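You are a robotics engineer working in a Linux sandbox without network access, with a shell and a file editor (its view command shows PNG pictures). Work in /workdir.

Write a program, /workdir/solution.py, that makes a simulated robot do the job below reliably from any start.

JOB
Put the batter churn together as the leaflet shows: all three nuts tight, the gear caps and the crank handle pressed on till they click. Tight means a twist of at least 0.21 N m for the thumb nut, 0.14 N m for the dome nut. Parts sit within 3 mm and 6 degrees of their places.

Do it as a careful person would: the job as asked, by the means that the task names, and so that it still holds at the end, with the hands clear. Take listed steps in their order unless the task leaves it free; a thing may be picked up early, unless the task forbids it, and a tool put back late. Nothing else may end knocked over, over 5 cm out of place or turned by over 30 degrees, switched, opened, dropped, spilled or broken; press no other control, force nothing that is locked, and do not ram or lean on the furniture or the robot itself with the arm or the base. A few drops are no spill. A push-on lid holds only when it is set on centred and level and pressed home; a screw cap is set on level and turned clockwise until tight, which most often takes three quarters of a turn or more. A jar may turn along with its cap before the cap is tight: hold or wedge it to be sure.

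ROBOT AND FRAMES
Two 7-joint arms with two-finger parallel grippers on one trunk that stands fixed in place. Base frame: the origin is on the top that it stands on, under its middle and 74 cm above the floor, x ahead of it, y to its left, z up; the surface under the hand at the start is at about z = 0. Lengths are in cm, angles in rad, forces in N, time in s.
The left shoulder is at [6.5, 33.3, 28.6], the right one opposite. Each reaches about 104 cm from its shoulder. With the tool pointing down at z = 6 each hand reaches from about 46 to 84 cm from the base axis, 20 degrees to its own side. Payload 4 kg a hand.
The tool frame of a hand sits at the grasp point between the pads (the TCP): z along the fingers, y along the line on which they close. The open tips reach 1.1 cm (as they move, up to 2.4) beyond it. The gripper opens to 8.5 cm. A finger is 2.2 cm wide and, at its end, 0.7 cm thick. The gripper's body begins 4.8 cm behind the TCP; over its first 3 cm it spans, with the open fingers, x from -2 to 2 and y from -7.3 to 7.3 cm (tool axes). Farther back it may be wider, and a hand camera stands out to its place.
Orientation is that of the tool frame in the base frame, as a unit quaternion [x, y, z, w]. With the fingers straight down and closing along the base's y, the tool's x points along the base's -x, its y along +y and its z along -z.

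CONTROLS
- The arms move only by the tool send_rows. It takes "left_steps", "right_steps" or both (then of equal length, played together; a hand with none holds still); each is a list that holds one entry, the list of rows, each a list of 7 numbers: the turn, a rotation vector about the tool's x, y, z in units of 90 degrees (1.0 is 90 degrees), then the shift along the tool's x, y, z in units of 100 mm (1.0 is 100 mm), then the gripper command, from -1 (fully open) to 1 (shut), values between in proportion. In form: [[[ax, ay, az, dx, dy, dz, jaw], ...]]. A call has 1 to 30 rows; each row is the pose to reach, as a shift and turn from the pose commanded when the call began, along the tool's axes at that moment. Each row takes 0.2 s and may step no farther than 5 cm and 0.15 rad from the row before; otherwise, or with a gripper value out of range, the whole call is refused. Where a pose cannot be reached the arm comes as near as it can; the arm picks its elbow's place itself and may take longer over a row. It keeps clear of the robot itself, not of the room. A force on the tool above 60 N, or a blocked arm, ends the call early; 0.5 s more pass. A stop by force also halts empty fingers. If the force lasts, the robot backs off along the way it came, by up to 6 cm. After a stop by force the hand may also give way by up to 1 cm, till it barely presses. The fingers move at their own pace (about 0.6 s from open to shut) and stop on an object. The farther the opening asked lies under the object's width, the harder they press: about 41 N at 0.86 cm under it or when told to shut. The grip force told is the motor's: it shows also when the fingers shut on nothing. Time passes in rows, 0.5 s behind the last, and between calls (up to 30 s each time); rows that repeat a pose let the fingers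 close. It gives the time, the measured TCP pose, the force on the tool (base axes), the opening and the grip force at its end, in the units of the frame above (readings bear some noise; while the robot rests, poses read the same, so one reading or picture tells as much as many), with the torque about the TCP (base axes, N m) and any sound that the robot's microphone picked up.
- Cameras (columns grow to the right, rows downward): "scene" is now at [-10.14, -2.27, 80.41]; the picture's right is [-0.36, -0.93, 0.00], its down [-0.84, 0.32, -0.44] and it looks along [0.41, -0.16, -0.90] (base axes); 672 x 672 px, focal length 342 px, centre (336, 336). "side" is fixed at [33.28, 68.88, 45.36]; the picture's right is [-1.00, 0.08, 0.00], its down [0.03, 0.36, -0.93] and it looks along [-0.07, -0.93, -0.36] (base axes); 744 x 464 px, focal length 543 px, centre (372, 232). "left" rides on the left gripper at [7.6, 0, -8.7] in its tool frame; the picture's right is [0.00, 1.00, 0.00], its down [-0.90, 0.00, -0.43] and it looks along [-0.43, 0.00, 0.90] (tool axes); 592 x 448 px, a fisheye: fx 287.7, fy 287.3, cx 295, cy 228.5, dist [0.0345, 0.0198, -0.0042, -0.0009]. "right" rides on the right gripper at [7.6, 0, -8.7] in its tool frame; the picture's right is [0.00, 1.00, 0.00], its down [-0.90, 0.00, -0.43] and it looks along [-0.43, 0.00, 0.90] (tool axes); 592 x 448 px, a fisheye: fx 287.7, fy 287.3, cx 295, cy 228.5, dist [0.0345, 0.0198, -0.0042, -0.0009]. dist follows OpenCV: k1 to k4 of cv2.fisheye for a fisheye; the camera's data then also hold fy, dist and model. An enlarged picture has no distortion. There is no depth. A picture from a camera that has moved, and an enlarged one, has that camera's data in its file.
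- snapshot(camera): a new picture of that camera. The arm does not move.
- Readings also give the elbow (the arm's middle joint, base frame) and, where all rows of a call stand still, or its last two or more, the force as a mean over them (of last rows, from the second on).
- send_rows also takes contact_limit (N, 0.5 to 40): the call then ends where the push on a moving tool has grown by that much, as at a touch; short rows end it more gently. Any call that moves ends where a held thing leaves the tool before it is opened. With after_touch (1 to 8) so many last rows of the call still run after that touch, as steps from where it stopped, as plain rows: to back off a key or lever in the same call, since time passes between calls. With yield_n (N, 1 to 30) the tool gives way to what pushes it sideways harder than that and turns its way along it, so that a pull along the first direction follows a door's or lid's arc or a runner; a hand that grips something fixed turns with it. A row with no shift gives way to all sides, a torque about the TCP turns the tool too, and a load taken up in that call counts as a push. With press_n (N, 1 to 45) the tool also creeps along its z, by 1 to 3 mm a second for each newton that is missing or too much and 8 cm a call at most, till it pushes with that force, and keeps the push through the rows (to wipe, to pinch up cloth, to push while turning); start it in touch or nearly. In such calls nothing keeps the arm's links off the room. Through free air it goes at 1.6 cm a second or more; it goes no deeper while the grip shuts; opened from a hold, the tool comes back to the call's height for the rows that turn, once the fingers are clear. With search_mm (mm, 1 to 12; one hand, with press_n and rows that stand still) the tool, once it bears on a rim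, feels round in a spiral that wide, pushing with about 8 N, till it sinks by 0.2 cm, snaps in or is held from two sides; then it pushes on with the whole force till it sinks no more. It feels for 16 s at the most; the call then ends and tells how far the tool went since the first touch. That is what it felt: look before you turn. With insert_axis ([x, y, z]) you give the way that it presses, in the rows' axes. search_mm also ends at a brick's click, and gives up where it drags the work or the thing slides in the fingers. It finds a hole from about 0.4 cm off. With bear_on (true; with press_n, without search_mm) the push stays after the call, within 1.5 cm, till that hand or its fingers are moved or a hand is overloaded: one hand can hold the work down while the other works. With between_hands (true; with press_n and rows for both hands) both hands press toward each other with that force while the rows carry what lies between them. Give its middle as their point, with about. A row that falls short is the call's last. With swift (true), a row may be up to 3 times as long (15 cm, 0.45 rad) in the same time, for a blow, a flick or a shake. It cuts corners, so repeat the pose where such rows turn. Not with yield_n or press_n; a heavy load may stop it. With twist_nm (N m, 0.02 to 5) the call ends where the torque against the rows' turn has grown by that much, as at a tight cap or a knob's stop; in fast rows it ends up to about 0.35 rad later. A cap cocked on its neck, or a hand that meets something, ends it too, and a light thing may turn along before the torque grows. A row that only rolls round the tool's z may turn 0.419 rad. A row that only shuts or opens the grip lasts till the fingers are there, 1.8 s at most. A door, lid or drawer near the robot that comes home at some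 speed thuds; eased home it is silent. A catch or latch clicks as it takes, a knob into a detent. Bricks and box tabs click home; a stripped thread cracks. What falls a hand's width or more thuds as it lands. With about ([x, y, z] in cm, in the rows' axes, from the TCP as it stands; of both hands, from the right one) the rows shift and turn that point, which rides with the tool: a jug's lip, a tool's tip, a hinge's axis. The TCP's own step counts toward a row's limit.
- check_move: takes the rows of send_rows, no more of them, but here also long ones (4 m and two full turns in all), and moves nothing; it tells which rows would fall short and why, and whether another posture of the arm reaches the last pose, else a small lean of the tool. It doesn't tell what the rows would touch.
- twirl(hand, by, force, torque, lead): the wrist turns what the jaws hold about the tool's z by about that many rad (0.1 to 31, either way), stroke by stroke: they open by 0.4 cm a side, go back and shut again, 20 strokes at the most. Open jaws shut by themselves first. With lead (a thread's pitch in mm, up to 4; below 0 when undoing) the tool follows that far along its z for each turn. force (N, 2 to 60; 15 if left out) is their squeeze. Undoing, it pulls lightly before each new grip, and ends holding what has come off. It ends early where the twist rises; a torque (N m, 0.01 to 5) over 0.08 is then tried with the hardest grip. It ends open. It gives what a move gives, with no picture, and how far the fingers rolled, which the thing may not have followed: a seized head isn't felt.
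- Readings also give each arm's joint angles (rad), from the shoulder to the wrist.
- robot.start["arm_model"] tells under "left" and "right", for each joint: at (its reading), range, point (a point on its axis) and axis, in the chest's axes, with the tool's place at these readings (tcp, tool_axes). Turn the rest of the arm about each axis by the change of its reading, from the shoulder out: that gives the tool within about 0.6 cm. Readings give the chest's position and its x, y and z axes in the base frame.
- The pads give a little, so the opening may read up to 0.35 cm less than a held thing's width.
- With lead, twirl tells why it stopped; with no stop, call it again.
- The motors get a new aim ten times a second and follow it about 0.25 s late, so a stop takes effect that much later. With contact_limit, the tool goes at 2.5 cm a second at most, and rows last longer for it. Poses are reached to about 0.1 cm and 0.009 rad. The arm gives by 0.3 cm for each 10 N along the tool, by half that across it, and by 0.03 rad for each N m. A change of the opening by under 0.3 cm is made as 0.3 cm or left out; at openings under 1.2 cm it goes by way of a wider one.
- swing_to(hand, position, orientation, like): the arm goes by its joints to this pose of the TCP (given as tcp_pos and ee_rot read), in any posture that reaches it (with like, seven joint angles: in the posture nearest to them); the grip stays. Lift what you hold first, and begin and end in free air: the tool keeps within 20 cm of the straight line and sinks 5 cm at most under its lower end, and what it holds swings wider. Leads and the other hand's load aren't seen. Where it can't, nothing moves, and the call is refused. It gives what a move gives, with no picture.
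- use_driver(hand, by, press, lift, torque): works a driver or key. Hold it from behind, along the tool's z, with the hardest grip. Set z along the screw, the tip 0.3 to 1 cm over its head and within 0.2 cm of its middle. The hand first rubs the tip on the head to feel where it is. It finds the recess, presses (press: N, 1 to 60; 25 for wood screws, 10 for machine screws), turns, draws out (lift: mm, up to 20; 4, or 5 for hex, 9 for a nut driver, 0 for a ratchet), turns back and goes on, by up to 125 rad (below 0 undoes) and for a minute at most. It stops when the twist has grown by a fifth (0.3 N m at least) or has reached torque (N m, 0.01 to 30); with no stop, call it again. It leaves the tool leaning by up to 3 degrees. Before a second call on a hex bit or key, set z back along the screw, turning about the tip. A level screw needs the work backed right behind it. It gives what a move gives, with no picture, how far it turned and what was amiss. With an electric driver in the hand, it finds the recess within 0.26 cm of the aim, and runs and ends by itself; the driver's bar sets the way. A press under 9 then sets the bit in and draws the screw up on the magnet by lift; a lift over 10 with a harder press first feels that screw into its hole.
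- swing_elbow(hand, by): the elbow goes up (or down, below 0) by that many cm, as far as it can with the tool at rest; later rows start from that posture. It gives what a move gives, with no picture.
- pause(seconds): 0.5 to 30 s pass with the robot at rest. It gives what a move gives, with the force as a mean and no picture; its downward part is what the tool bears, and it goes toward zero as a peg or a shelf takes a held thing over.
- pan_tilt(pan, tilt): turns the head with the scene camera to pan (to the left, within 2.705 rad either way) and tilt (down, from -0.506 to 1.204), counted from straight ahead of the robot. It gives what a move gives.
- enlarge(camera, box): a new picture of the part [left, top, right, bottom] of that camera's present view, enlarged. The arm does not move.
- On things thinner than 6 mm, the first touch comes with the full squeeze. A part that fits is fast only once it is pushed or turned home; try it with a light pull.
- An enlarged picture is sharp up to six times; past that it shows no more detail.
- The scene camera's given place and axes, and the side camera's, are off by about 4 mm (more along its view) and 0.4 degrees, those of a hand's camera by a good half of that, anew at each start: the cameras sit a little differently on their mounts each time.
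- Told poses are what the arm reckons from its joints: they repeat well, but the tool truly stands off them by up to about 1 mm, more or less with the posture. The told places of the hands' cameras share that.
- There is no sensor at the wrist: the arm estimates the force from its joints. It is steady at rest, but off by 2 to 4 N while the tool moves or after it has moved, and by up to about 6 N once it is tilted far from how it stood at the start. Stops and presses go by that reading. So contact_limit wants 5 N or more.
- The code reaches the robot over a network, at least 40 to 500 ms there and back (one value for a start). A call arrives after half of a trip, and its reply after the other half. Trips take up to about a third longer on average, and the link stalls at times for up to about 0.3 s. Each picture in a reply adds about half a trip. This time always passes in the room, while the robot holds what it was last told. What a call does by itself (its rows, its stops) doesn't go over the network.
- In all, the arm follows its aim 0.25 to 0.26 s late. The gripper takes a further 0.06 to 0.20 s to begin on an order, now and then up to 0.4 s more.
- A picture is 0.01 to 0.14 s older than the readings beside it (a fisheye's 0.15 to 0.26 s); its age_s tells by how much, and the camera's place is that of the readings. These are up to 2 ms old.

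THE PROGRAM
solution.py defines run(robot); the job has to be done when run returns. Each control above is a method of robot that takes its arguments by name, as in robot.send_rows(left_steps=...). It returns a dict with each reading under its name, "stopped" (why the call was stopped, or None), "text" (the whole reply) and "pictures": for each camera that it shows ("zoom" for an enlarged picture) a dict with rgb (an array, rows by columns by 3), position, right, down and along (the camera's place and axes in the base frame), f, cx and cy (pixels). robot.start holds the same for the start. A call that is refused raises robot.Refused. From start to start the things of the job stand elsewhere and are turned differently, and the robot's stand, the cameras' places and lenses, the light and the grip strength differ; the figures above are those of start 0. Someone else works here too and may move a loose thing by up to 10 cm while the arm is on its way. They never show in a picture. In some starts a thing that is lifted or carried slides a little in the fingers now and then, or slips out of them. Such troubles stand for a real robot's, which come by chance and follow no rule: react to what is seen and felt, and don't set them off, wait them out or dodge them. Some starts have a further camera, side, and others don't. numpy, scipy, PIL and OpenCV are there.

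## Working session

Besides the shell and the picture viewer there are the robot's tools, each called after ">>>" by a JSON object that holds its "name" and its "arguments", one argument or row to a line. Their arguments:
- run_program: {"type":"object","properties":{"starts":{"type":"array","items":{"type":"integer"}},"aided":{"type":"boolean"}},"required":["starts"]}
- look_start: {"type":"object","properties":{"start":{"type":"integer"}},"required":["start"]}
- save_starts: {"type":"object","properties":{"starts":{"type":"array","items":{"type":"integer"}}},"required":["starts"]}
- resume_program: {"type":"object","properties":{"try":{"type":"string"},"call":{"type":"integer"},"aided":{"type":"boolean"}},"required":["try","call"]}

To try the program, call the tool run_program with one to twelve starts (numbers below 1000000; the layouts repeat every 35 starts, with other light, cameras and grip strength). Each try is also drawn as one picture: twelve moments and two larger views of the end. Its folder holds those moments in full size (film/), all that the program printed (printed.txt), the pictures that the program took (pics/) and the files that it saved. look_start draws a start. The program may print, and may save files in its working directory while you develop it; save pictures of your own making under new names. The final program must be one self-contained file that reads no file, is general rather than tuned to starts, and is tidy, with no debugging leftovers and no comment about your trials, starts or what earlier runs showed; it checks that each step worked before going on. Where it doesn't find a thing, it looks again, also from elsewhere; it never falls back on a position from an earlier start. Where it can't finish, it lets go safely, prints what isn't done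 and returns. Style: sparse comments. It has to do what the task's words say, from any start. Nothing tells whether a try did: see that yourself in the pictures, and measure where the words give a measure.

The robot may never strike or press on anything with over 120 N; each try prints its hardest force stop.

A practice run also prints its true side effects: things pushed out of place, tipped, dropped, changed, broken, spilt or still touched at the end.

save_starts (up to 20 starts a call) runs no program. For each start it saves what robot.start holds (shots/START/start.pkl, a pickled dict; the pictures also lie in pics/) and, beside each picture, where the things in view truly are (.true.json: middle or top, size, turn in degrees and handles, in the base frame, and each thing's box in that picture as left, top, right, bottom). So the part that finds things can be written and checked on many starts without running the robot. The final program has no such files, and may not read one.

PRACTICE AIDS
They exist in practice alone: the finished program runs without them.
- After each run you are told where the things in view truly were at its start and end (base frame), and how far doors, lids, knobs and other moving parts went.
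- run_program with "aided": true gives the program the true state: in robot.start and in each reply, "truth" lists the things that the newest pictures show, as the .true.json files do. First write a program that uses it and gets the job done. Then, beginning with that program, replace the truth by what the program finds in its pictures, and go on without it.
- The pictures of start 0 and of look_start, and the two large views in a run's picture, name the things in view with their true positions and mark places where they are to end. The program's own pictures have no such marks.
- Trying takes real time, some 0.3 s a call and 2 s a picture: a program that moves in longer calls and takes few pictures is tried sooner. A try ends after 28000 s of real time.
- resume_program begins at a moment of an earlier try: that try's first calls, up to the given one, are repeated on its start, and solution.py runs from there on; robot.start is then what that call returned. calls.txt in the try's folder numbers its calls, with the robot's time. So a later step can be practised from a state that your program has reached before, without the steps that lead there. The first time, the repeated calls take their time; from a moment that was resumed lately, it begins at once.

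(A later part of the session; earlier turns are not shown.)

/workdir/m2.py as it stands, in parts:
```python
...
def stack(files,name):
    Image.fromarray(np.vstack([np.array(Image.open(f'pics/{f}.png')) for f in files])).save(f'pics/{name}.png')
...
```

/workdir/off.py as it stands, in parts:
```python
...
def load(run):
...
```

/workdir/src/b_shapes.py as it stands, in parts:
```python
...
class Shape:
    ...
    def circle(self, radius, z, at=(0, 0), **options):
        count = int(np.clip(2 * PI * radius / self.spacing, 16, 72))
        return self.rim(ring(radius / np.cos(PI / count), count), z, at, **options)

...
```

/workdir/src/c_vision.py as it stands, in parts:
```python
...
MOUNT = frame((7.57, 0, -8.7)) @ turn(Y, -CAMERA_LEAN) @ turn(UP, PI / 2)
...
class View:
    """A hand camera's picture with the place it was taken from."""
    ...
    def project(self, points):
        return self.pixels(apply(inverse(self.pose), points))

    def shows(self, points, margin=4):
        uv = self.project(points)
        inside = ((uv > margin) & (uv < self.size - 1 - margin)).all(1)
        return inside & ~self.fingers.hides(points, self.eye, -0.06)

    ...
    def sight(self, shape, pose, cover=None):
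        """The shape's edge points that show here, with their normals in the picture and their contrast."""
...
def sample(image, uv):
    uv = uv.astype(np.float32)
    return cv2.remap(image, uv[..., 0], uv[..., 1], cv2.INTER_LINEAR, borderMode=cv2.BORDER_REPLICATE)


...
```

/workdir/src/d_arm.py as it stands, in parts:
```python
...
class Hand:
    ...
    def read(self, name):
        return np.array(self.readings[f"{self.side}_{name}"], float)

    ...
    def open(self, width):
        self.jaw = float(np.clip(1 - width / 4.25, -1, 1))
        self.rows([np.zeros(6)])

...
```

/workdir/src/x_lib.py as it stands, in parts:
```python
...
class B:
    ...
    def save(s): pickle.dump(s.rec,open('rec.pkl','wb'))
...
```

```bash
cd /workdir && cat off.py tr.py mont.py; ls runs shots; ls shots/0 shots/0/pics; cat shots/0/pics/000_scene.true.json | head -c 5000
```

```text
# offline measuring helpers
import pickle,glob,json,numpy as np,cv2
from PIL import Image
from scipy.optimize import least_squares
exec(open('/workdir/src/a_geometry.py').read())
np.set_printoptions(precision=3,suppress=True,linewidth=170)
A=0.4447
MOUNT=frame((7.57,0,-8.7),np.array([[0,1,0],[-np.cos(A),0,-np.sin(A)],[-np.sin(A),0,np.cos(A)]]).T)
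class V: pass
def load(run):
    rec=pickle.load(open(f'{run}/rec.pkl','rb')); fs=sorted(glob.glob(f'{run}/pics/*zoom.png')); out=[]
    for r in rec:
        if 'pic' not in r: last=r; continue
        v=V(); v.h=r['cam']; v.file=fs[len(out)]; v.rgb=np.array(Image.open(v.file).convert('RGB')); c=r['pic']
        v.f,v.cx,v.cy=c['f'],c['cx'],c['cy']; v.told=frame(c['position'],np.array([c['right'],c['down'],c['along']]).T)
        if v.h!='side':
            v.tool=frame(last[v.h+'_tcp_pos'],Rotation.from_quat(last[v.h+'_ee_rot']).as_matrix())
        v.img=cv2.GaussianBlur(np.log(v.rgb.astype(np.float32)+12),(0,0),0.9)
        out.append(v)
    return out
def proj(v,cam,P):
    d=apply(inverse(cam),P); return np.stack([v.cx+v.f*d[:,0]/d[:,2],v.cy+v.f*d[:,1]/d[:,2]],-1)
def ortho(v,cam,T,half,res=0.02,grid=0.5):
    hx,hy=half if hasattr(half,'__len__') else (half,half)
    gx,gy=np.meshgrid(np.arange(-hx,hx,res),np.arange(hy,-hy,-res)); P=apply(T,np.stack([gx.ravel(),gy.ravel(),0*gx.ravel()],-1))
    uv=proj(v,cam,P).reshape(*gx.shape,2).astype(np.float32)
    o=cv2.remap(v.rgb,uv[...,0],uv[...,1],cv2.INTER_CUBIC); o=np.clip(o*1.4,0,255).astype(np.uint8)
    if grid:
        for x in np.arange(-int(hx/grid),int(hx/grid)+1)*grid:
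            for y in np.arange(-int(hy/grid),int(hy/grid)+1)*grid:
                cv2.circle(o,(int(round((x+hx)/res)),int(round((hy-y)/res))),2 if x%1==0 and y%1==0 else 1,(0,255,255) if x and y else (255,0,255),-1)
    return o
def circle(c,r,n=48,a0=0,a1=2*PI):
    a=a0+(a1-a0)*(np.arange(n)+.5)/n
    return np.array(c)+r*np.stack([np.cos(a),np.sin(a),0*a],-1),np.stack([-np.sin(a),np.cos(a),0*a],-1)
def seg(a,b,n=10,m=0.12):
    a,b=np.array(a,float),np.array(b,float); t=np.linspace(m,1-m,n)[:,None]
    return a+(b-a)*t,np.tile(unit(b-a),(n,1))
def rect(c,hx,hy,n=8,m=0.15):
    q=[np.array(c)+[sx*hx,sy*hy,0] for sx,sy in((1,-1),(1,1),(-1,1),(-1,-1))]
    return [seg(q[i],q[(i+1)%4],n,m) for i in range(4)]
def sil(eye,c,z0,z1,r0,r1,n=10):
    d=eye[:2]-np.array(c[:2]); a=np.arctan2(d[1],d[0]); D=np.linalg.norm(d); re=r0+(r1-r0)*(eye[2]-z0)/(z1-z0)
    if abs(re)>=D*0.98: return []
    b=np.arccos(re/D); return [seg(np.r_[c[:2],z0]+r0*heading(a+s*b),np.r_[c[:2],z1]+r1*heading(a+s*b),n) for s in(1,-1)]
def arc(eye,c,r,near=True,n=20,w=1.2):
    d=eye[:2]-np.array(c[:2]); a=np.arctan2(d[1],d[0])+(0 if near else PI); return circle(c,r,n,a-w,a+w)
def search(v,uv,nr,R):
    s=np.arange(-R,R+.01,.5); tg=np.stack([-nr[:,1],nr[:,0]],-1); g=0
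    for k in(-2,0,2):
        q=(uv[:,None]+nr[:,None]*s[None,:,None]+k*tg[:,None]).astype(np.float32)
        g=g+cv2.remap(v.img,q[...,0],q[...,1],cv2.INTER_LINEAR,borderMode=cv2.BORDER_REPLICATE)/3
    g=np.exp(g); g=np.linalg.norm(g[:,2:]-g[:,:-2],axis=-1); s=s[1:-1]
    k=np.clip(np.argmax(g*np.exp(-.5*(s/(.7*R))**2),1),1,len(s)-2); i=np.arange(len(k))
    a,b,c=g[i,k-1],g[i,k],g[i,k+1]; d=s[k]+.5*np.clip(.5*(a-c)/np.minimum(a-2*b+c,-1e-6),-1,1)
    ok=(b>2.0)&(uv>4).all(1)&(uv[:,0]<v.rgb.shape[1]-5)&(uv[:,1]<v.rgb.shape[0]-5)
    return d,ok
def measure(views,model,p0,camf,fixed=(),reach=(14,10,7,5,4,3,3),prior=None,show=None,name='m',w=400):
    keys=[k for k in p0 if k not in fixed]; p=dict(p0)
    def pts(p,v):
        cam=camf(p,v); T,cs=model(p,lambda T:apply(inverse(T),cam[:3,3]))
        P=np.concatenate([c[0] for c in cs]); G=np.concatenate([c[1] for c in cs])
        return proj(v,cam,apply(T,P)),proj(v,cam,apply(T,P+G*.01))
    for R in reach:
        obs=[]
        for v in views:
            a,b=pts(p,v); t=unit(b-a); n=np.stack([t[:,1],-t[:,0]],-1); d,ok=search(v,a,n,R); obs.append((a+n*d[:,None],n,ok))
        def res(x):
            q={**p,**dict(zip(keys,x))}; o=[]
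            for v,(e,n,ok) in zip(views,obs):
                a=pts(q,v)[0]
                o.append((((a-e)*n).sum(1))[ok] if len(a)==len(e) else np.zeros(ok.sum()))
            o.append(np.array([(q[k]-p0[k])/(prior or {}).get(k,3.) for k in keys]))
            return np.concatenate(o)
        s=least_squares(res,[p[k] for k in keys],loss='cauchy',f_scale=R/4,max_nfev=8,diff_step=None,x_scale='jac'); p.update(zip(keys,s.x))
    print({k:round(float(p[k]),4 if k[:2] in('rx','ry','rz') or k=='yaw' else 3) for k in keys},'med px',np.median(abs(s.fun)).round(2))
    if show is not None:
        ims=[]
        for i in show:
            v=views[i]; a=pts(p,v)[0]; m=np.clip(v.rgb*1.4,0,255).astype(np.uint8)
            for u in a: cv2.circle(m,(int(u[0]*16),int(u[1]*16)),20,(0,255,255),-1,cv2.LINE_AA,4)
            ins=a[(a>0).all(1)&(a<592).all(1)]; c=(ins.max(0)+ins.min(0))/2; hf=(ins.max(0)-ins.min(0)).max()/2+25
            ims.append(cv2.warpAffine(m,np.array([[1,0,hf-c[0]],[0,1,hf-c[1]]])*w/2/hf,(w,w),flags=cv2.INTER_CUBIC))
        Image.fromarray(np.hstack(ims)).save(f'/workdir/pics/{name}.png')
    return p
import json,glob,pickle,numpy as np
def truth(i):
    T=[]
    for f in sorted(glob.glob(f'/workdir/shots/{i}/pics/*.true.json')):
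        for t in json.load(open(f))['things']:
            if not any(u['name']==t['name'] and u['centre']==t['centre'] for u in T): T.append(t)
    return T
import sys,glob
from PIL import Image,ImageDraw
def mont(fs,cols,w,out='/workdir/pics/m.png'):
    ims=[Image.open(f).convert('RGB') for f in fs]
    ims=[m.resize((w,int(m.height*w/m.width)),Image.LANCZOS) for m in ims]
    h=max(m.height for m in ims)
    W=Image.new('RGB',(w*cols,h*((len(ims)+cols-1)//cols)))
    for i,m in enumerate(ims):
        ImageDraw.Draw(m).text((3,3),fs[i].split('/')[-1],fill=(255,255,0))
        W.paste(m,(w*(i%cols),h*(i//cols)))
    W.save(out)
if __name__=='__main__':
    mont(sys.argv[3:],int(sys.argv[1]),int(sys.argv[2]))
runs:
002_start0
003_start0
004_start0
005_start0
006_start16
006_start2
006_start5
006_start7
007_start11
007_start16
007_start19
007_start3
007_start7
007_start8

shots:
0
1
10
11
12
13
14
15
16
17
18
19
2
3
4
5
6
7
8
9
shots/0:
pics
start.pkl

shots/0/pics:
000_left.json
000_left.png
000_left.true.json
000_right.json
000_right.png
000_right.true.json
000_scene.json
000_scene.png
000_scene.true.json
000_side.json
000_side.png
000_side.true.json
{"time_s": 0.0, "things": [{"name": "churn foot", "centre": [26.6, -16.4, 6.3], "size": [26.0, 15.0, 12.5], "yaw": 82.0, "tilt": 0, "foot_top_z": [0.0, 12.5], "box": [284, 304, 389, 372]}, {"name": "steel mixing bowl", "centre": [46.1, 12.8, 3.8], "size": [16.6, 16.3, 7.6], "yaw": -68.0, "tilt": 0, "foot_top_z": [0.0, 7.6], "box": [167, 271, 237, 334]}, {"name": "churn bridge", "centre": [18.4, 11.5, 4.1], "size": [25.0, 5.4, 7.4], "yaw": -150.0, "tilt": 2, "foot_top_z": [0.0, 8.1], "box": [197, 364, 282, 443]}, {"name": "wire beater", "centre": [44.0, -14.0, 1.8], "size": [3.8, 3.8, 12.1], "yaw": 98.0, "tilt": 88, "foot_top_z":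 [-0.4, 3.9], "box": [294, 269, 318, 303]}, {"name": "bowl wiper", "centre": [44.5, -54.1, 5.3], "size": [1.8, 1.6, 9.4], "yaw": -88.0, "tilt": 0, "foot_top_z": [0.6, 10.0], "box": [432, 222, 444, 240]}, {"name": "small gear", "centre": [26.2, -43.6, 1.3], "size": [2.3, 2.3, 1.8], "yaw": -105.0, "tilt": 0, "foot_top_z": [0.4, 2.2], "box": [424, 299, 435, 311]}, {"name": "wire beater", "centre": [43.2, -28.0, 1.8], "size": [3.8, 3.8, 12.1], "yaw": 133.0, "tilt": 88, "foot_top_z": [-0.4, 3.9], "box": [334, 262, 373, 283]}, {"name": "bowl wiper", "centre": [44.7, -59.6, 5.3], "size": [1.8, 1.6, 9.4], "yaw": -88.0, "tilt": 0, "foot_top_z": [0.6, 10.0], "box": [449, 216, 461, 234]}, {"name": "small gear", "centre": [24.7, -49.0, 1.3], "size": [2.3, 2.3, 1.8], "yaw": -105.0, "tilt": 0, "foot_top_z": [0.4, 2.2], "box": [444, 297, 456, 309]}, {"name": "large gear", "centre": [31.3, -56.8, 2.7], "size": [4.2, 4.2, 4.5], "yaw": -105.0, "tilt": 0, "foot_top_z": [0.4, 4.9], "box": [454, 266, 471, 285]}, {"name": "crank arm", "centre": [26.8, -64.9, 1.7], "size": [8.2, 3.0, 2.5], "yaw": -105.0, "tilt": 0, "foot_top_z": [0.4, 2.9]}, {"name": "gear cap", "centre": [31.3, -44.9, 1.1], "size": [1.6, 1.6, 1.3], "yaw": -105.0, "tilt": 0, "foot_top_z": [0.4, 1.7], "box": [422, 286, 428, 293]}, {"name": "thumb nut", "centre": [23.3, -54.4, 1.0], "size": [2.8, 2.7, 1.2], "yaw": -105.0, "tilt": 0, "foot_top_z": [0.4, 1.6], "box": [464, 296, 475, 306]}, {"name": "gear cap", "centre": [30.0, -49.8, 1.1], "size": [1.6, 1.6, 1.3], "yaw": -105.0, "tilt": 0, "foot_top_z": [0.4, 1.7], "box": [439, 285, 446, 291]}, {"name": "thumb nut", "centre": [21.8, -60.0, 1.0], "size": [2.8, 2.7, 1.2], "yaw": -105.0, "tilt": 0, "foot_top_z": [0.4, 1.6]}, {"name": "crank handle", "centre": [20.4, -65.5, 2.2], "size":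 [2.5, 2.4, 3.6], "yaw": -105.0, "tilt": 0, "foot_top_z": [0.4, 4.0]}]}
```

View /workdir/start0/pics/000_scene.png

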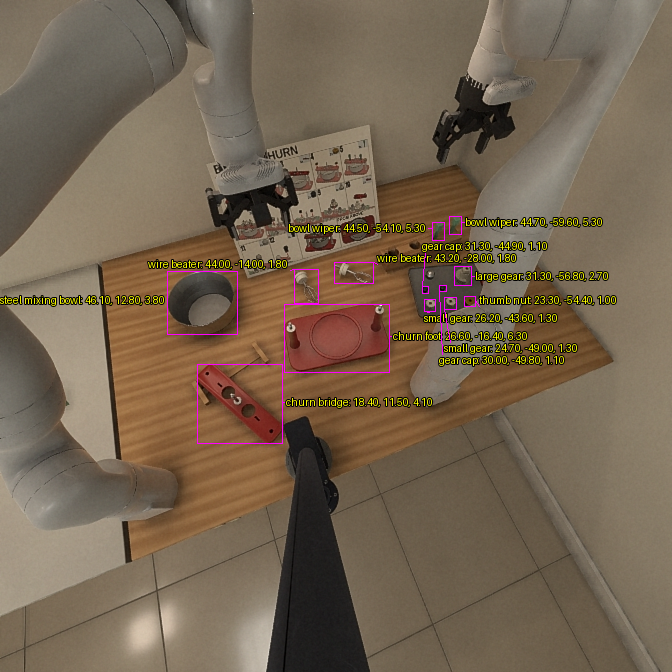

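View /workdir/start0/pics/000_side.png

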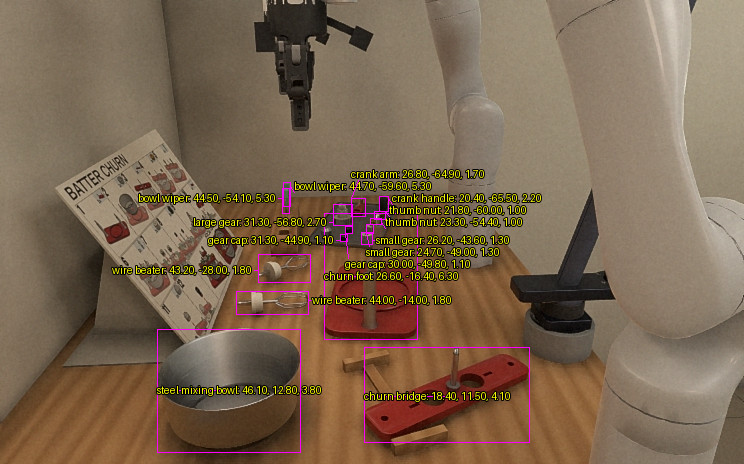

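```bash
cd /workdir && ls runs/007_start11 runs/007_start11/pics; python mont.py 4 480 $(ls runs/007_start11/pics/*.png | grep -v 000_); cat runs/007_start11/log.txt
```

```text
runs/007_start11:
calls.txt
film
film.png
log.txt
pics
printed.txt
solution.py
survey.pkl

runs/007_start11/pics:
000_left.json
000_left.png
000_right.json
000_right.png
000_scene.json
000_scene.png
000_side.json
000_side.png
007_right.json
007_right.png
011_right.json
011_right.png
015_right.json
015_right.png
019_right.json
019_right.png
025_left.json
025_left.png
029_left.json
029_left.png
   #1 t2 l send_ 8r j-1.00  [43.24, -2.43, 33.34] F [0.1, 1.0, 0.4] w 8.51 0.1 STOP stopped in row 7 (left hand): the arm was blocked; the commanded pose is now the measured one the left forearm leant on something, up to 19 N | stops so far: 1
   #2 t3 r send_ 2r j-1.00  [29.76, -35.11, 35.98] F [0.5, 0.4, -0.8] w 8.51 0.1  the left forearm leant on something, up to 5 N | stops so far: 1
   #3 t4 l swing   [43.74, -0.4, 33.22] F [-0.2, -0.8, -0.8] w 8.51 0.0 STOP stopped (left hand): the arm was blocked; the commanded pose is now the measured one the left forearm leant on something, up to 25 N | stops so far: 2
left [30. 42. 38.] [-0.36 -0.14  0.    1.75  0.    1.53  1.56] False
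   #4 t17 r swing   [34.04, -29.99, 37.98] F [0.1, 1.1, -0.3] w 8.51 0.0  the left forearm leant on something, up to 4 N | stops so far: 2
right [ 34. -30.  38.] [-0.09 -0.03 -0.    1.67 -0.18  1.58  2.  ] True
   #5 t18 l pause  {'seconds': 0.5} [43.73, -0.44, 33.22] F [-0.7, 0.0, -1.9] w 8.51 0.0  stops so far: 2
   #7 t23 r swing   [31.99, -30.02, 37.99] F [0.2, 0.2, 0.1] w 8.51 0.2  stops so far: 2
right [ 32. -30.  38.] [-0.06 -0.23 -0.    1.84 -0.15  1.4   0.88] True
   #8 t24 l pause  {'seconds': 0.5} [43.73, -0.44, 33.22] F [-0.7, 0.0, -2.0] w 8.51 0.0  stops so far: 2
   #10 t29 r swing   [30.04, -29.97, 37.97] F [0.8, 1.2, 0.6] w 8.51 0.0  stops so far: 2
right [ 30. -30.  38.] [ 0.26 -0.31 -0.    1.89  0.11  1.39 -0.57] True
   #11 t30 l pause  {'seconds': 0.5} [43.73, -0.43, 33.22] F [-0.6, -0.1, -2.0] w 8.51 0.1  stops so far: 2
   #13 t33 r swing   [30.05, -33.97, 38.02] F [0.5, 0.7, -0.4] w 8.51 0.1  stops so far: 2
right [ 30. -34.  38.] [ 0.22 -0.2  -0.    1.82  0.2   1.51 -1.53] True
   #14 t34 l pause  {'seconds': 0.5} [43.73, -0.43, 33.22] F [-0.7, 0.1, -2.0] w 8.51 0.2  stops so far: 2
   #16 t36 l swing   [43.97, 2.9, 33.1] F [-0.7, 2.0, -0.9] w 8.51 0.0 STOP stopped (left hand): the arm was blocked; the commanded pose is now the measured one the left forearm leant on something, up to 34 N | stops so far: 3
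left [32. 36. 38.] [-0.35 -0.13  0.    1.76 -0.2   1.53  1.66] False
   #17 t38 l swing   [43.13, 6.87, 33.28] F [-0.8, 2.4, -1.3] w 8.51 0.1 STOP stopped (left hand): the arm was blocked (forearm on something outside); the commanded pose is now the measured one the left forearm leant on something, up to 61 N | hardest press of base, trunk or arm so far: 40 N | stops so far: 4
left [32. 30. 38.] [ 0.23 -0.26  0.    1.86  0.1   1.37 -0.55] False
   #18 t47 l swing   [31.97, 9.98, 37.97] F [-0.6, 1.3, -0.2] w 8.51 0.0  the left forearm leant on something, up to 10 N | hardest press of base, trunk or arm so far: 40 N | stops so far: 4
left [32. 10. 38.] [ 0.86 -0.02  0.    1.67  0.15  1.37 -0.88] True
   #19 t48 l pause  {'seconds': 0.5} [32.0, 10.02, 37.97] F [0.4, 0.5, -1.6] w 8.51 0.1  hardest press of base, trunk or arm so far: 40 N | stops so far: 4
   #21 t56 l swing   [31.97, 14.01, 37.98] F [-0.5, -0.4, -3.1] w 8.51 0.0  hardest press of base, trunk or arm so far: 40 N | stops so far: 4
left [32. 14. 38.] [ 0.44 -0.01  0.    1.65 -0.2   1.48  1.48] True
   #22 t57 l pause  {'seconds': 0.5} [31.96, 14.02, 37.99] F [-0.5, -0.4, -3.1] w 8.51 0.0  hardest press of base, trunk or arm so far: 40 N | stops so far: 4
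real 44 cpu 1 calls 23 pics 6
```

```bash
cd /workdir && cp pics/m.png pics/m1.png; python mont.py 4 480 shots/11/pics/000_s*.png shots/5/pics/000_s*.png shots/7/pics/000_s*.png shots/16/pics/000_s*.png shots/4/pics/000_s*.png; ls shots/*/pics/000_side.png
```

```text
shots/0/pics/000_side.png
shots/1/pics/000_side.png
shots/10/pics/000_side.png
shots/11/pics/000_side.png
shots/12/pics/000_side.png
shots/13/pics/000_side.png
shots/14/pics/000_side.png
shots/15/pics/000_side.png
shots/16/pics/000_side.png
shots/17/pics/000_side.png
shots/18/pics/000_side.png
shots/19/pics/000_side.png
shots/2/pics/000_side.png
shots/3/pics/000_side.png
shots/4/pics/000_side.png
shots/5/pics/000_side.png
shots/6/pics/000_side.png
shots/7/pics/000_side.png
shots/8/pics/000_side.png
shots/9/pics/000_side.png
```

View /workdir/pics/m1.png

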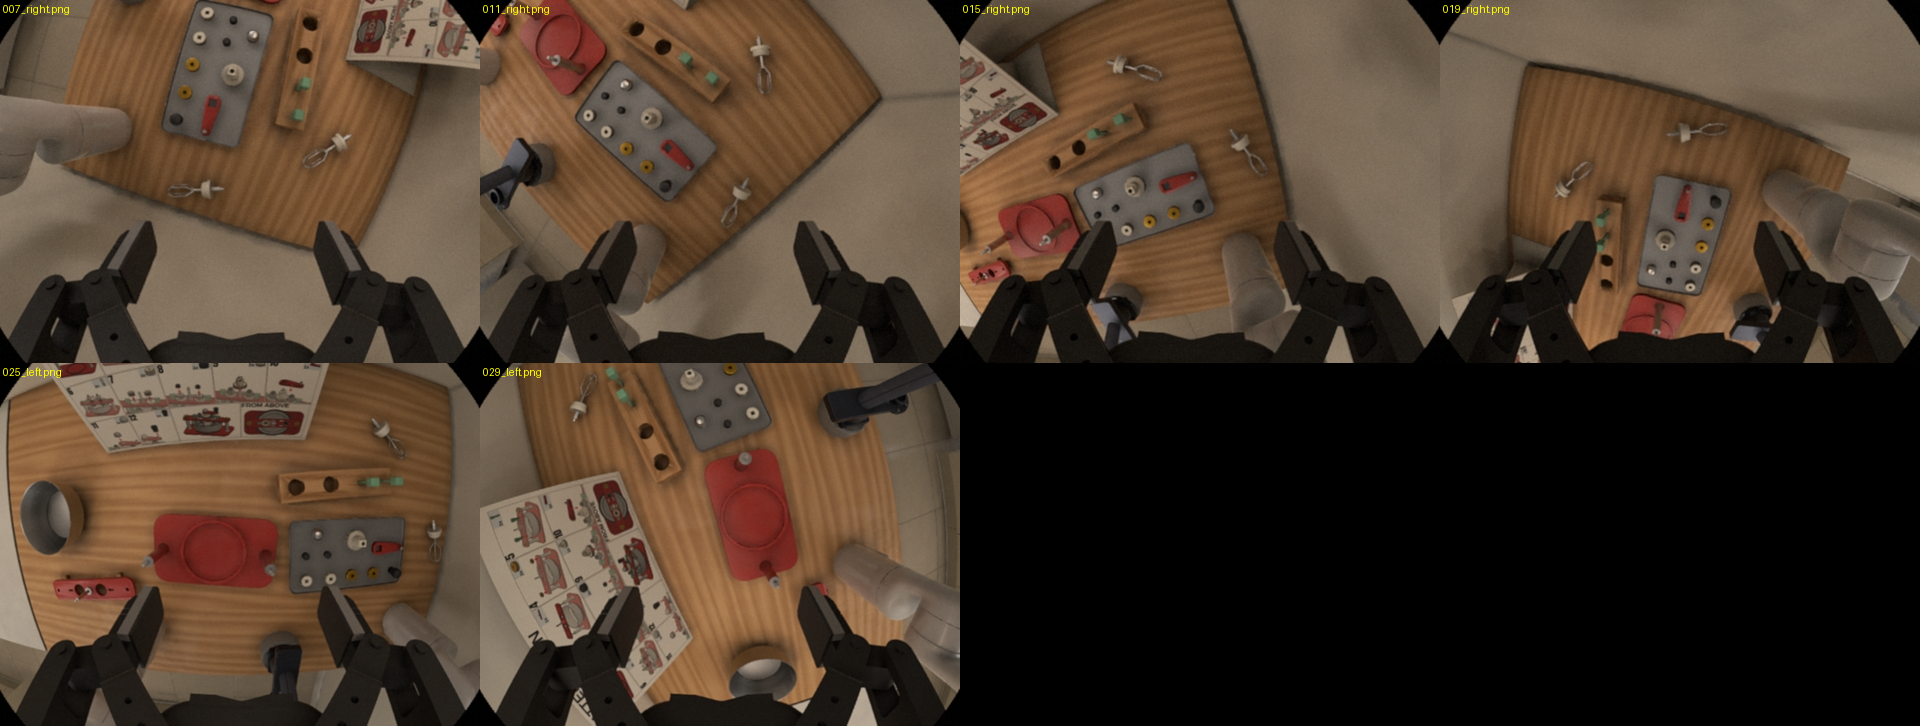

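View /workdir/pics/m.png

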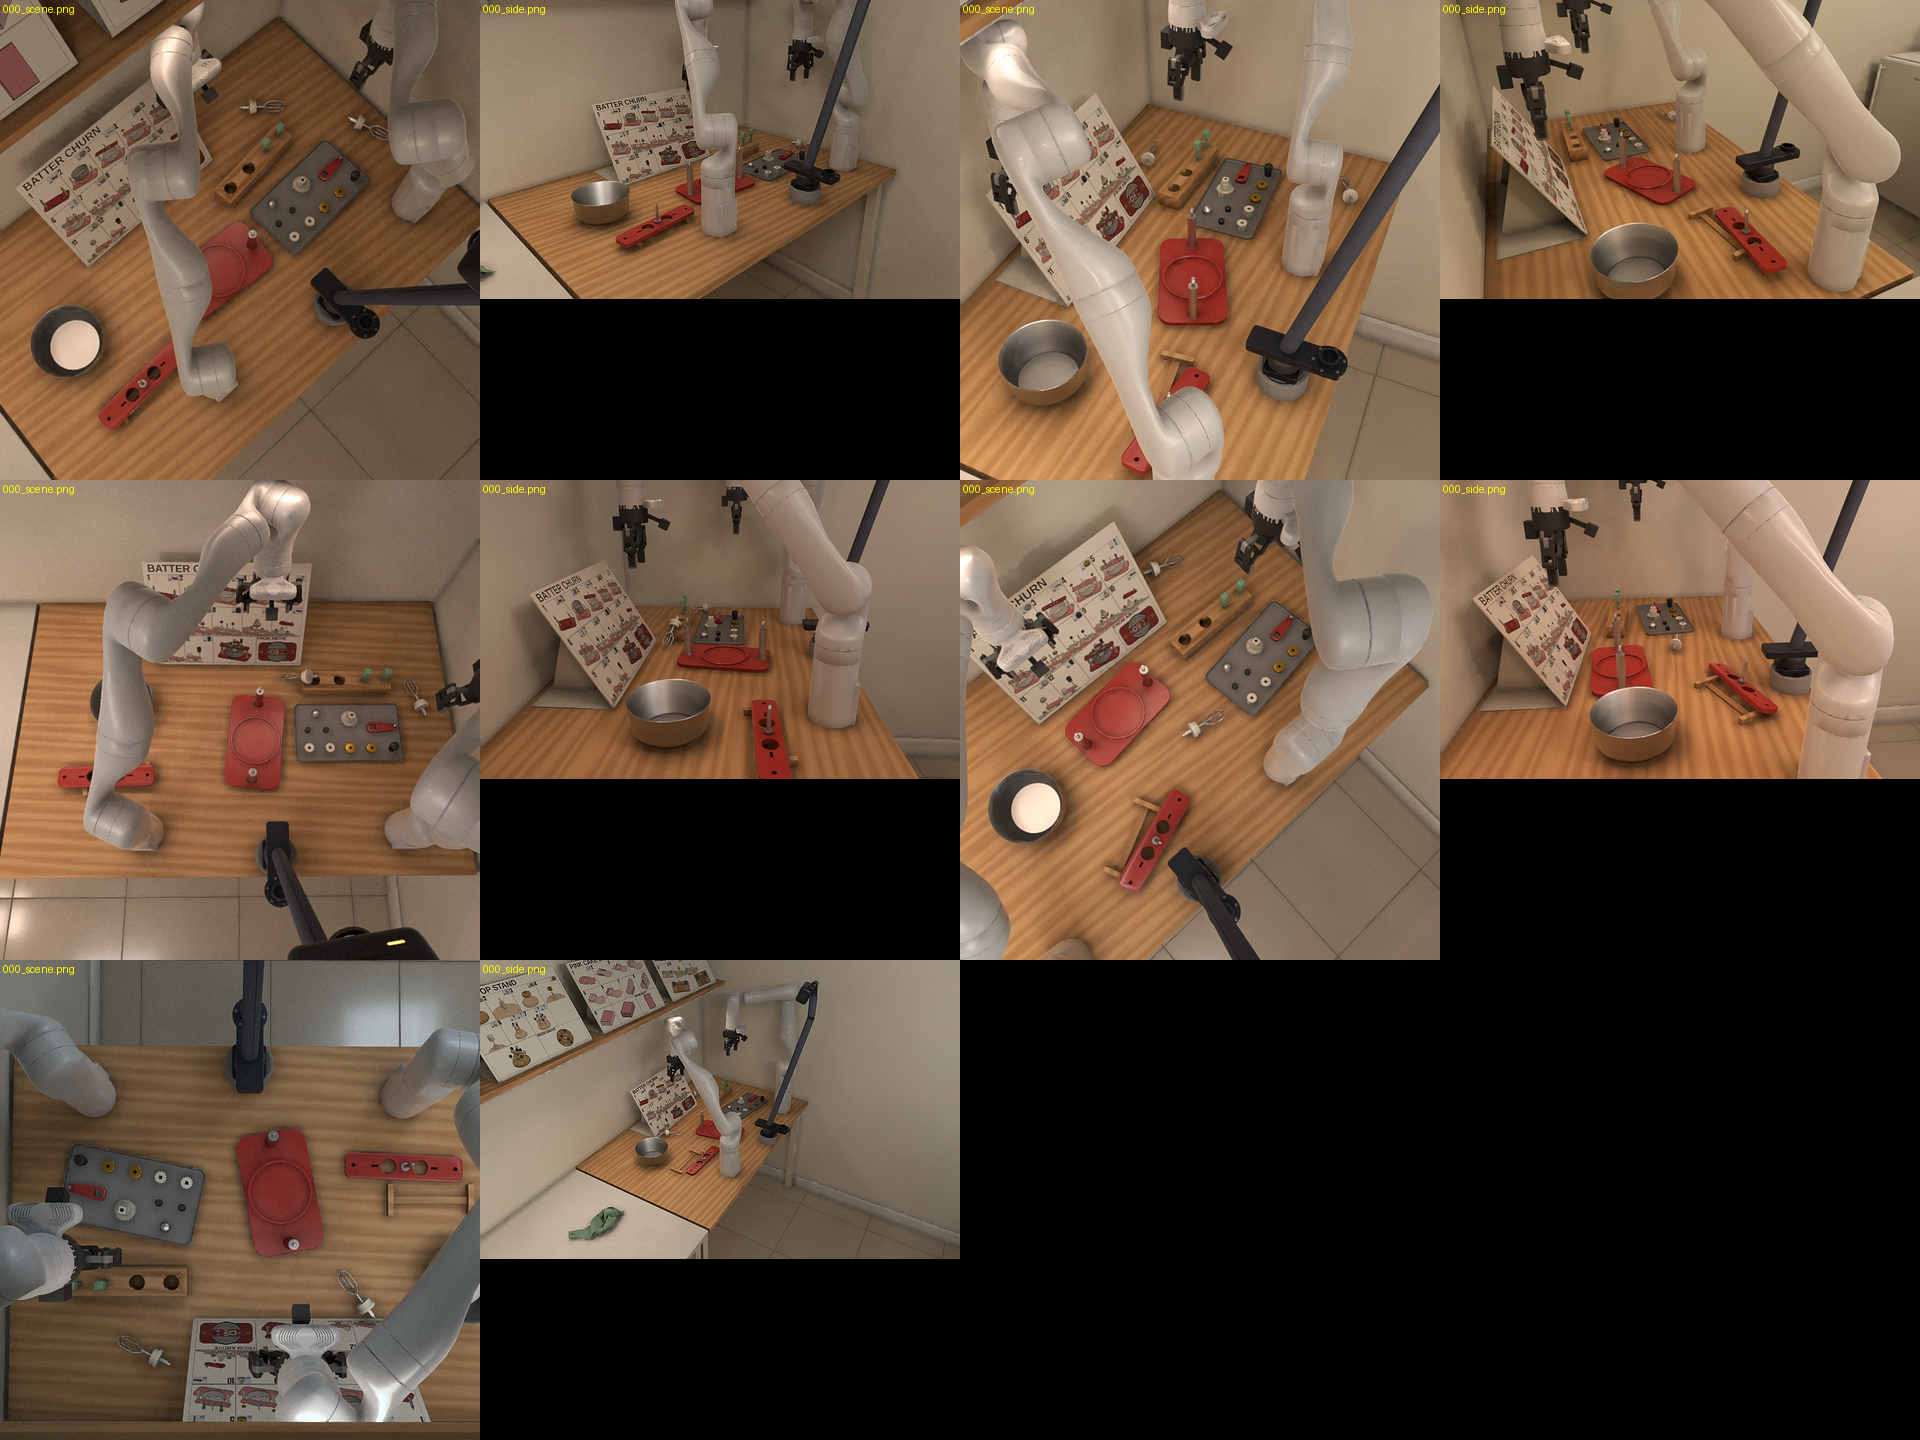

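```bash
cd /workdir && python -c "
from PIL import Image
a=Image.open('shots/4/pics/000_side.png').convert('RGB'); print(a.size)
b=Image.open('shots/11/pics/000_scene.png').convert('RGB'); print(b.size)
c=Image.open('shots/4/pics/000_scene.png').convert('RGB'); print(c.size)
W=Image.new('RGB',(a.width+b.width,max(a.height,b.height))); W.paste(a,(0,0)); W.paste(b,(a.width,0)); W.save('pics/m.png')
"; cat shots/4/pics/000_side.json; echo; cat shots/11/pics/000_scene.json; echo; cat shots/4/pics/000_scene.json
```

```text
(744, 464)
(672, 672)
(672, 672)
{"position": [-69.29, 170.51, 136.06], "right": [-0.8641, -0.5033, 0.0], "down": [-0.2694, 0.4625, -0.8447], "along": [0.4252, -0.7299, -0.5352], "f": 637.4, "cx": 372.0, "cy": 232.0, "age_s": 0.048}
{"position": [-6.22, 35.88, 152.43], "right": [-0.6663, -0.7457, 0.0], "down": [-0.7154, 0.6392, -0.2821], "along": [0.2104, -0.1879, -0.9594], "f": 881.6, "cx": 336.0, "cy": 336.0, "age_s": 0.023}
{"position": [32.39, -2.4, 118.36], "right": [-0.0004, 1.0, 0.0004], "down": [0.9995, 0.0004, -0.0312], "along": [-0.0312, 0.0004, -0.9995], "f": 781.0, "cx": 336.0, "cy": 336.0, "age_s": 0.023}
```

View /workdir/pics/m.png

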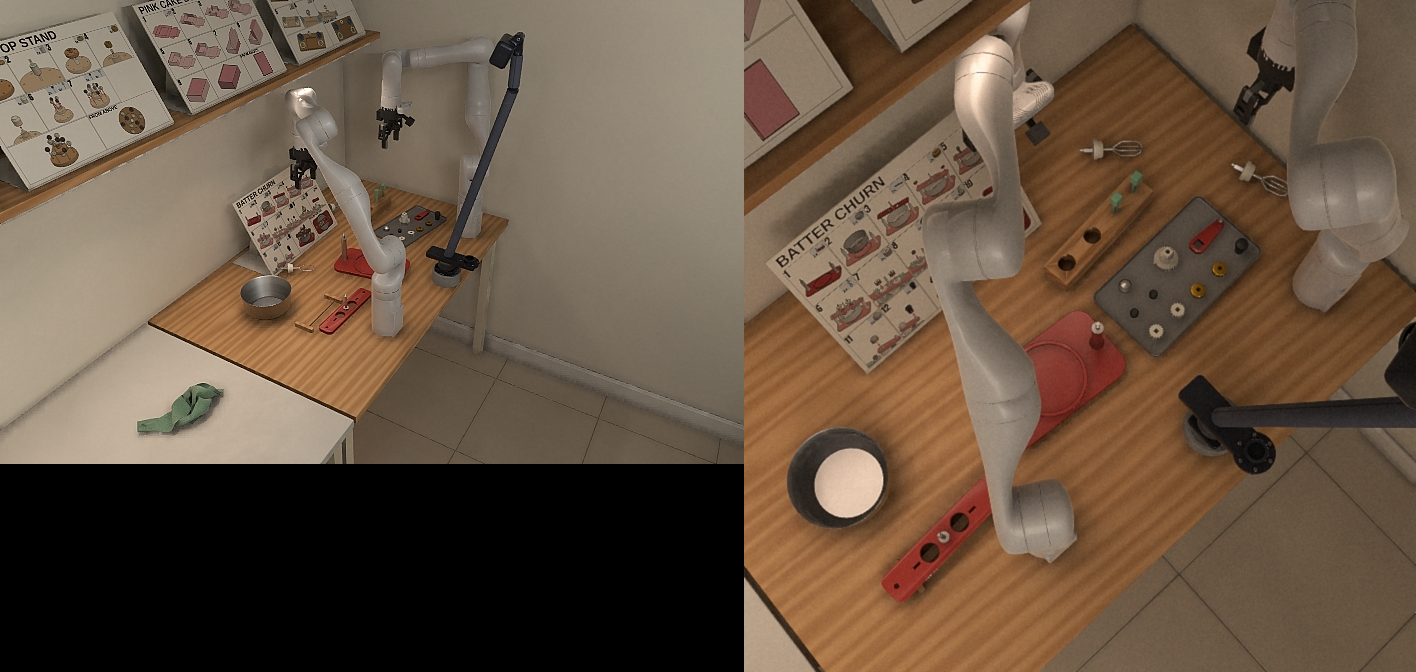

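```bash
cd /workdir && cat > /tmp/a.py <<'E'
import json,numpy as np,pickle
np.set_printoptions(precision=1,suppress=True)
def ray(s,c,u,v):
    j=json.load(open(f'shots/{s}/pics/000_{c}.json')); d=np.array(j['along'])+(u-j['cx'])/j['f']*np.array(j['right'])+(v-j['cy'])/j['f']*np.array(j['down'])
    return np.array(j['position']),d
def onz(s,c,u,v,z=0):
    p,d=ray(s,c,u,v); return p+d*(z-p[2])/d[2]
print('table4',[onz(4,'side',*p) for p in[(149,323),(356,418),(508,218),(345,177)]])
print('table11',[onz(11,'scene',p[0]-744,p[1]) for p in[(1133,24),(1416,300),(1400,335),(1015,670),(745,570),(745,320)]])
for z in(60,65,70,75,80):
    print(z,'s4 side bottom edge',onz(4,'side',379,38,z),onz(4,'side',0,224,z),'top',onz(4,'side',379,32,z),onz(4,'side',0,214,z),'scene4',onz(4,'scene',336,647,z),'s11',onz(11,'scene',286,0,z),onz(11,'scene',0,215,z))
print('leaflet 11',[onz(11,'scene',p[0]-744,p[1]) for p in[(866,375),(1041,222)]],[[onz(11,'scene',766-744,262,z)] for z in(25,28,31)])
print('leaflet 4',onz(4,'side',277,276),[onz(4,'side',232,204,z) for z in (25,28,31)],onz(4,'side',231,262))
for i in range(20):
    s=pickle.load(open(f'shots/{i}/start.pkl','rb')); print(i,s['left_tcp_pos'],s['left_elbow'],s['right_tcp_pos'],s['right_elbow'])
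E
python /tmp/a.py
```

```text
table4 [array([73.7, 69.3,  0. ]), array([-5.2, 69.2,  0. ]), array([ -4.3, -52.7,   0. ]), array([ 73.5, -49.8,   0. ])]
table11 [array([ 68.9, -45.5,   0. ]), array([ -8.5, -44.2,   0. ]), array([-11.1, -37.1,   0. ]), array([-7.9, 51.5,  0. ]), array([34.1, 75. ,  0. ]), array([69.9, 49.3,  0. ])]
60 s4 side bottom edge [ 66.8 -69.1  60. ] [ 66.  106.4  60. ] top [ 71.5 -77.4  60. ] [ 70.1 103.7  60. ] scene4 [53.5 -2.4 60. ] s11 [50.3 -6.4 60. ] [50.3 36.7 60. ]
65 s4 side bottom edge [ 57.9 -53.4  65. ] [ 57.1 110.6  65. ] top [ 62.3 -61.1  65. ] [ 60.9 108.1  65. ] scene4 [51.7 -2.4 65. ] s11 [47.2 -4.1 65. ] [47.2 36.7 65. ]
70 s4 side bottom edge [ 48.9 -37.6  70. ] [ 48.2 114.9  70. ] top [ 53.  -44.8  70. ] [ 51.8 112.5  70. ] scene4 [49.9 -2.4 70. ] s11 [44.2 -1.8 70. ] [44.1 36.6 70. ]
75 s4 side bottom edge [ 40.  -21.9  75. ] [ 39.3 119.1  75. ] top [ 43.8 -28.5  75. ] [ 42.6 116.9  75. ] scene4 [48.1 -2.4 75. ] s11 [41.1  0.5 75. ] [41.1 36.6 75. ]
80 s4 side bottom edge [31.  -6.1 80. ] [ 30.4 123.3  80. ] top [ 34.5 -12.2  80. ] [ 33.4 121.3  80. ] scene4 [46.3 -2.4 80. ] s11 [38.1  2.8 80. ] [38.  36.6 80. ]
leaflet 11 [array([47.2, 39.2,  0. ]), array([48.7, -3.4,  0. ])] [[array([62.9, 39.2, 25. ])], [array([61.3, 39.1, 28. ])], [array([59.7, 39. , 31. ])]]
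leaflet 4 [53.4 27.7  0. ] [array([70.5, 27.9, 25. ]), array([66.7, 31.7, 28. ]), array([62.9, 35.6, 31. ])] [73.6 29.3  0. ]
0 [37.15, -5.67, 34.05] [15.7, 17.2, 66.4] [42.72, -50.95, 33.42] [16.99, -33.51, 69.21]
1 [36.32, 9.72, 32.86] [14.39, 31.41, 69.79] [40.7, -21.58, 35.74] [10.7, -30.4, 70.3]
2 [36.1, 10.68, 36.64] [12.59, 31.51, 70.09] [36.64, -27.81, 33.89] [14.09, -6.39, 60.21]
3 [54.27, -2.61, 28.15] [30.5, 18.0, 59.3] [42.45, -59.39, 34.09] [19.51, -38.09, 68.12]
4 [53.92, 6.86, 28.12] [31.91, 29.1, 61.5] [37.66, -26.47, 34.36] [11.31, -43.21, 69.13]
5 [54.33, -0.84, 28.12] [31.09, 20.29, 59.91] [37.69, -39.12, 35.59] [11.89, -56.7, 62.9]
6 [45.27, -8.03, 28.16] [24.81, 15.71, 61.99] [37.65, -53.03, 31.62] [13.51, -34.18, 69.99]
7 [54.26, 2.12, 28.13] [30.4, 22.5, 61.2] [27.54, -36.77, 33.24] [3.4, -16.8, 67.4]
8 [54.09, 4.99, 28.07] [28.21, 22.5, 62.8] [41.35, -35.25, 32.07] [10.92, -31.82, 70.41]
9 [53.9, -6.5, 30.07] [29.91, 13.31, 57.1] [16.73, -66.25, 37.23] [8.0, -36.1, 70.51]
10 [54.33, -1.38, 28.14] [31.11, 19.81, 59.71] [16.85, -66.28, 32.25] [8.68, -36.82, 70.38]
11 [54.31, -2.5, 28.05] [31.22, 18.89, 59.21] [29.72, -35.12, 31.29] [7.2, -13.62, 65.9]
12 [54.22, -4.5, 28.13] [31.99, 17.71, 58.0] [37.19, -39.57, 40.46] [6.4, -33.6, 70.69]
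13 [54.22, 3.39, 31.19] [29.69, 22.89, 61.91] [34.11, -42.28, 40.43] [4.09, -32.9, 70.6]
14 [36.86, 7.26, 32.38] [15.89, 29.9, 69.4] [40.32, -36.44, 40.52] [11.52, -24.02, 69.28]
15 [37.3, -4.85, 28.04] [18.41, 19.2, 66.38] [40.67, -42.04, 31.05] [18.09, -20.8, 66.99]
16 [54.17, -4.54, 28.14] [31.91, 17.71, 57.98] [37.06, -50.58, 36.09] [10.7, -33.79, 70.4]
17 [54.31, -0.2, 28.07] [30.88, 20.81, 60.19] [36.5, -40.25, 35.56] [6.09, -33.61, 70.69]
18 [45.33, -7.55, 32.98] [21.28, 12.69, 62.09] [34.74, -52.18, 36.39] [8.88, -34.51, 70.51]
19 [53.7, -8.41, 28.12] [30.5, 12.59, 56.1] [36.86, -45.19, 37.79] [7.69, -33.62, 70.61]
```

```bash
cd /workdir && cat > lib.py <<'E'
import glob,pickle,json
from PIL import Image
for _f in sorted(glob.glob('/workdir/src/[a-f]_*.py')): exec(compile(open(_f).read(),_f,'exec'))
np.set_printoptions(precision=2,suppress=True,linewidth=170)
from tr import truth
def views_of(run):
    return [(s,View(p,T,MOUNT,8.5),q) for s,p,T,q in pickle.load(open(run+'/survey.pkl','rb'))]
def draw(view,shape,pose,im=None,col=(0,255,255),gain=1.3):
    im=np.clip(view.rgb*gain,0,255).astype(np.uint8) if im is None else im
    for u in view.sight(shape,pose)[1]: cv2.circle(im,(int(u[0]*16),int(u[1]*16)),14,col,-1,cv2.LINE_AA,4)
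    return im
def save(ims,cols,w=None,name='m'):
    ims=[cv2.resize(m,(w,int(m.shape[0]*w/m.shape[1])),interpolation=cv2.INTER_AREA) if w else m for m in ims]
    h=max(m.shape[0] for m in ims); w=max(m.shape[1] for m in ims); W=np.zeros((h*((len(ims)+cols-1)//cols),w*cols,3),np.uint8)
    for i,m in enumerate(ims): W[i//cols*h:i//cols*h+m.shape[0],i%cols*w:i%cols*w+m.shape[1]]=m
    Image.fromarray(W).save(f'/workdir/pics/{name}.png')
E
cat > /tmp/a.py <<'E'
exec(open('/workdir/lib.py').read())
ims=[]
gx,gy=np.meshgrid(np.arange(90,-20,-.3),np.arange(85,-90,-.3),indexing='ij'); P=np.stack([gx,gy,0*gx],-1).reshape(-1,3)
for st in (3,7,8,11,16,19):
    st_=[]
    for s,v,q in views_of(f'runs/007_start{st}'):
        ok=v.shows(P)&(np.linalg.norm(v.project(P)-v.centre,axis=1)<310); o=sample(v.smooth,v.project(P).reshape(*gx.shape,2)); o[~ok.reshape(gx.shape)]=np.nan; st_.append(o)
    o=np.nan_to_num(np.nanmedian(st_,0)); o=np.clip(o*1.3,0,255).astype(np.uint8)
    for x in range(-20,90,10):
        for y in range(-80,90,10): cv2.circle(o,(int((85-y)/.3),int((90-x)/.3)),2 if x==0 or y==0 else 1,(0,255,255),-1)
    ims.append(o)
save(ims,3)
E
python /tmp/a.py 2>&1 | tail -3
```

```text
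/tmp/a.py:8: RuntimeWarning: All-NaN slice encountered
  o=np.nan_to_num(np.nanmedian(st_,0)); o=np.clip(o*1.3,0,255).astype(np.uint8)
```

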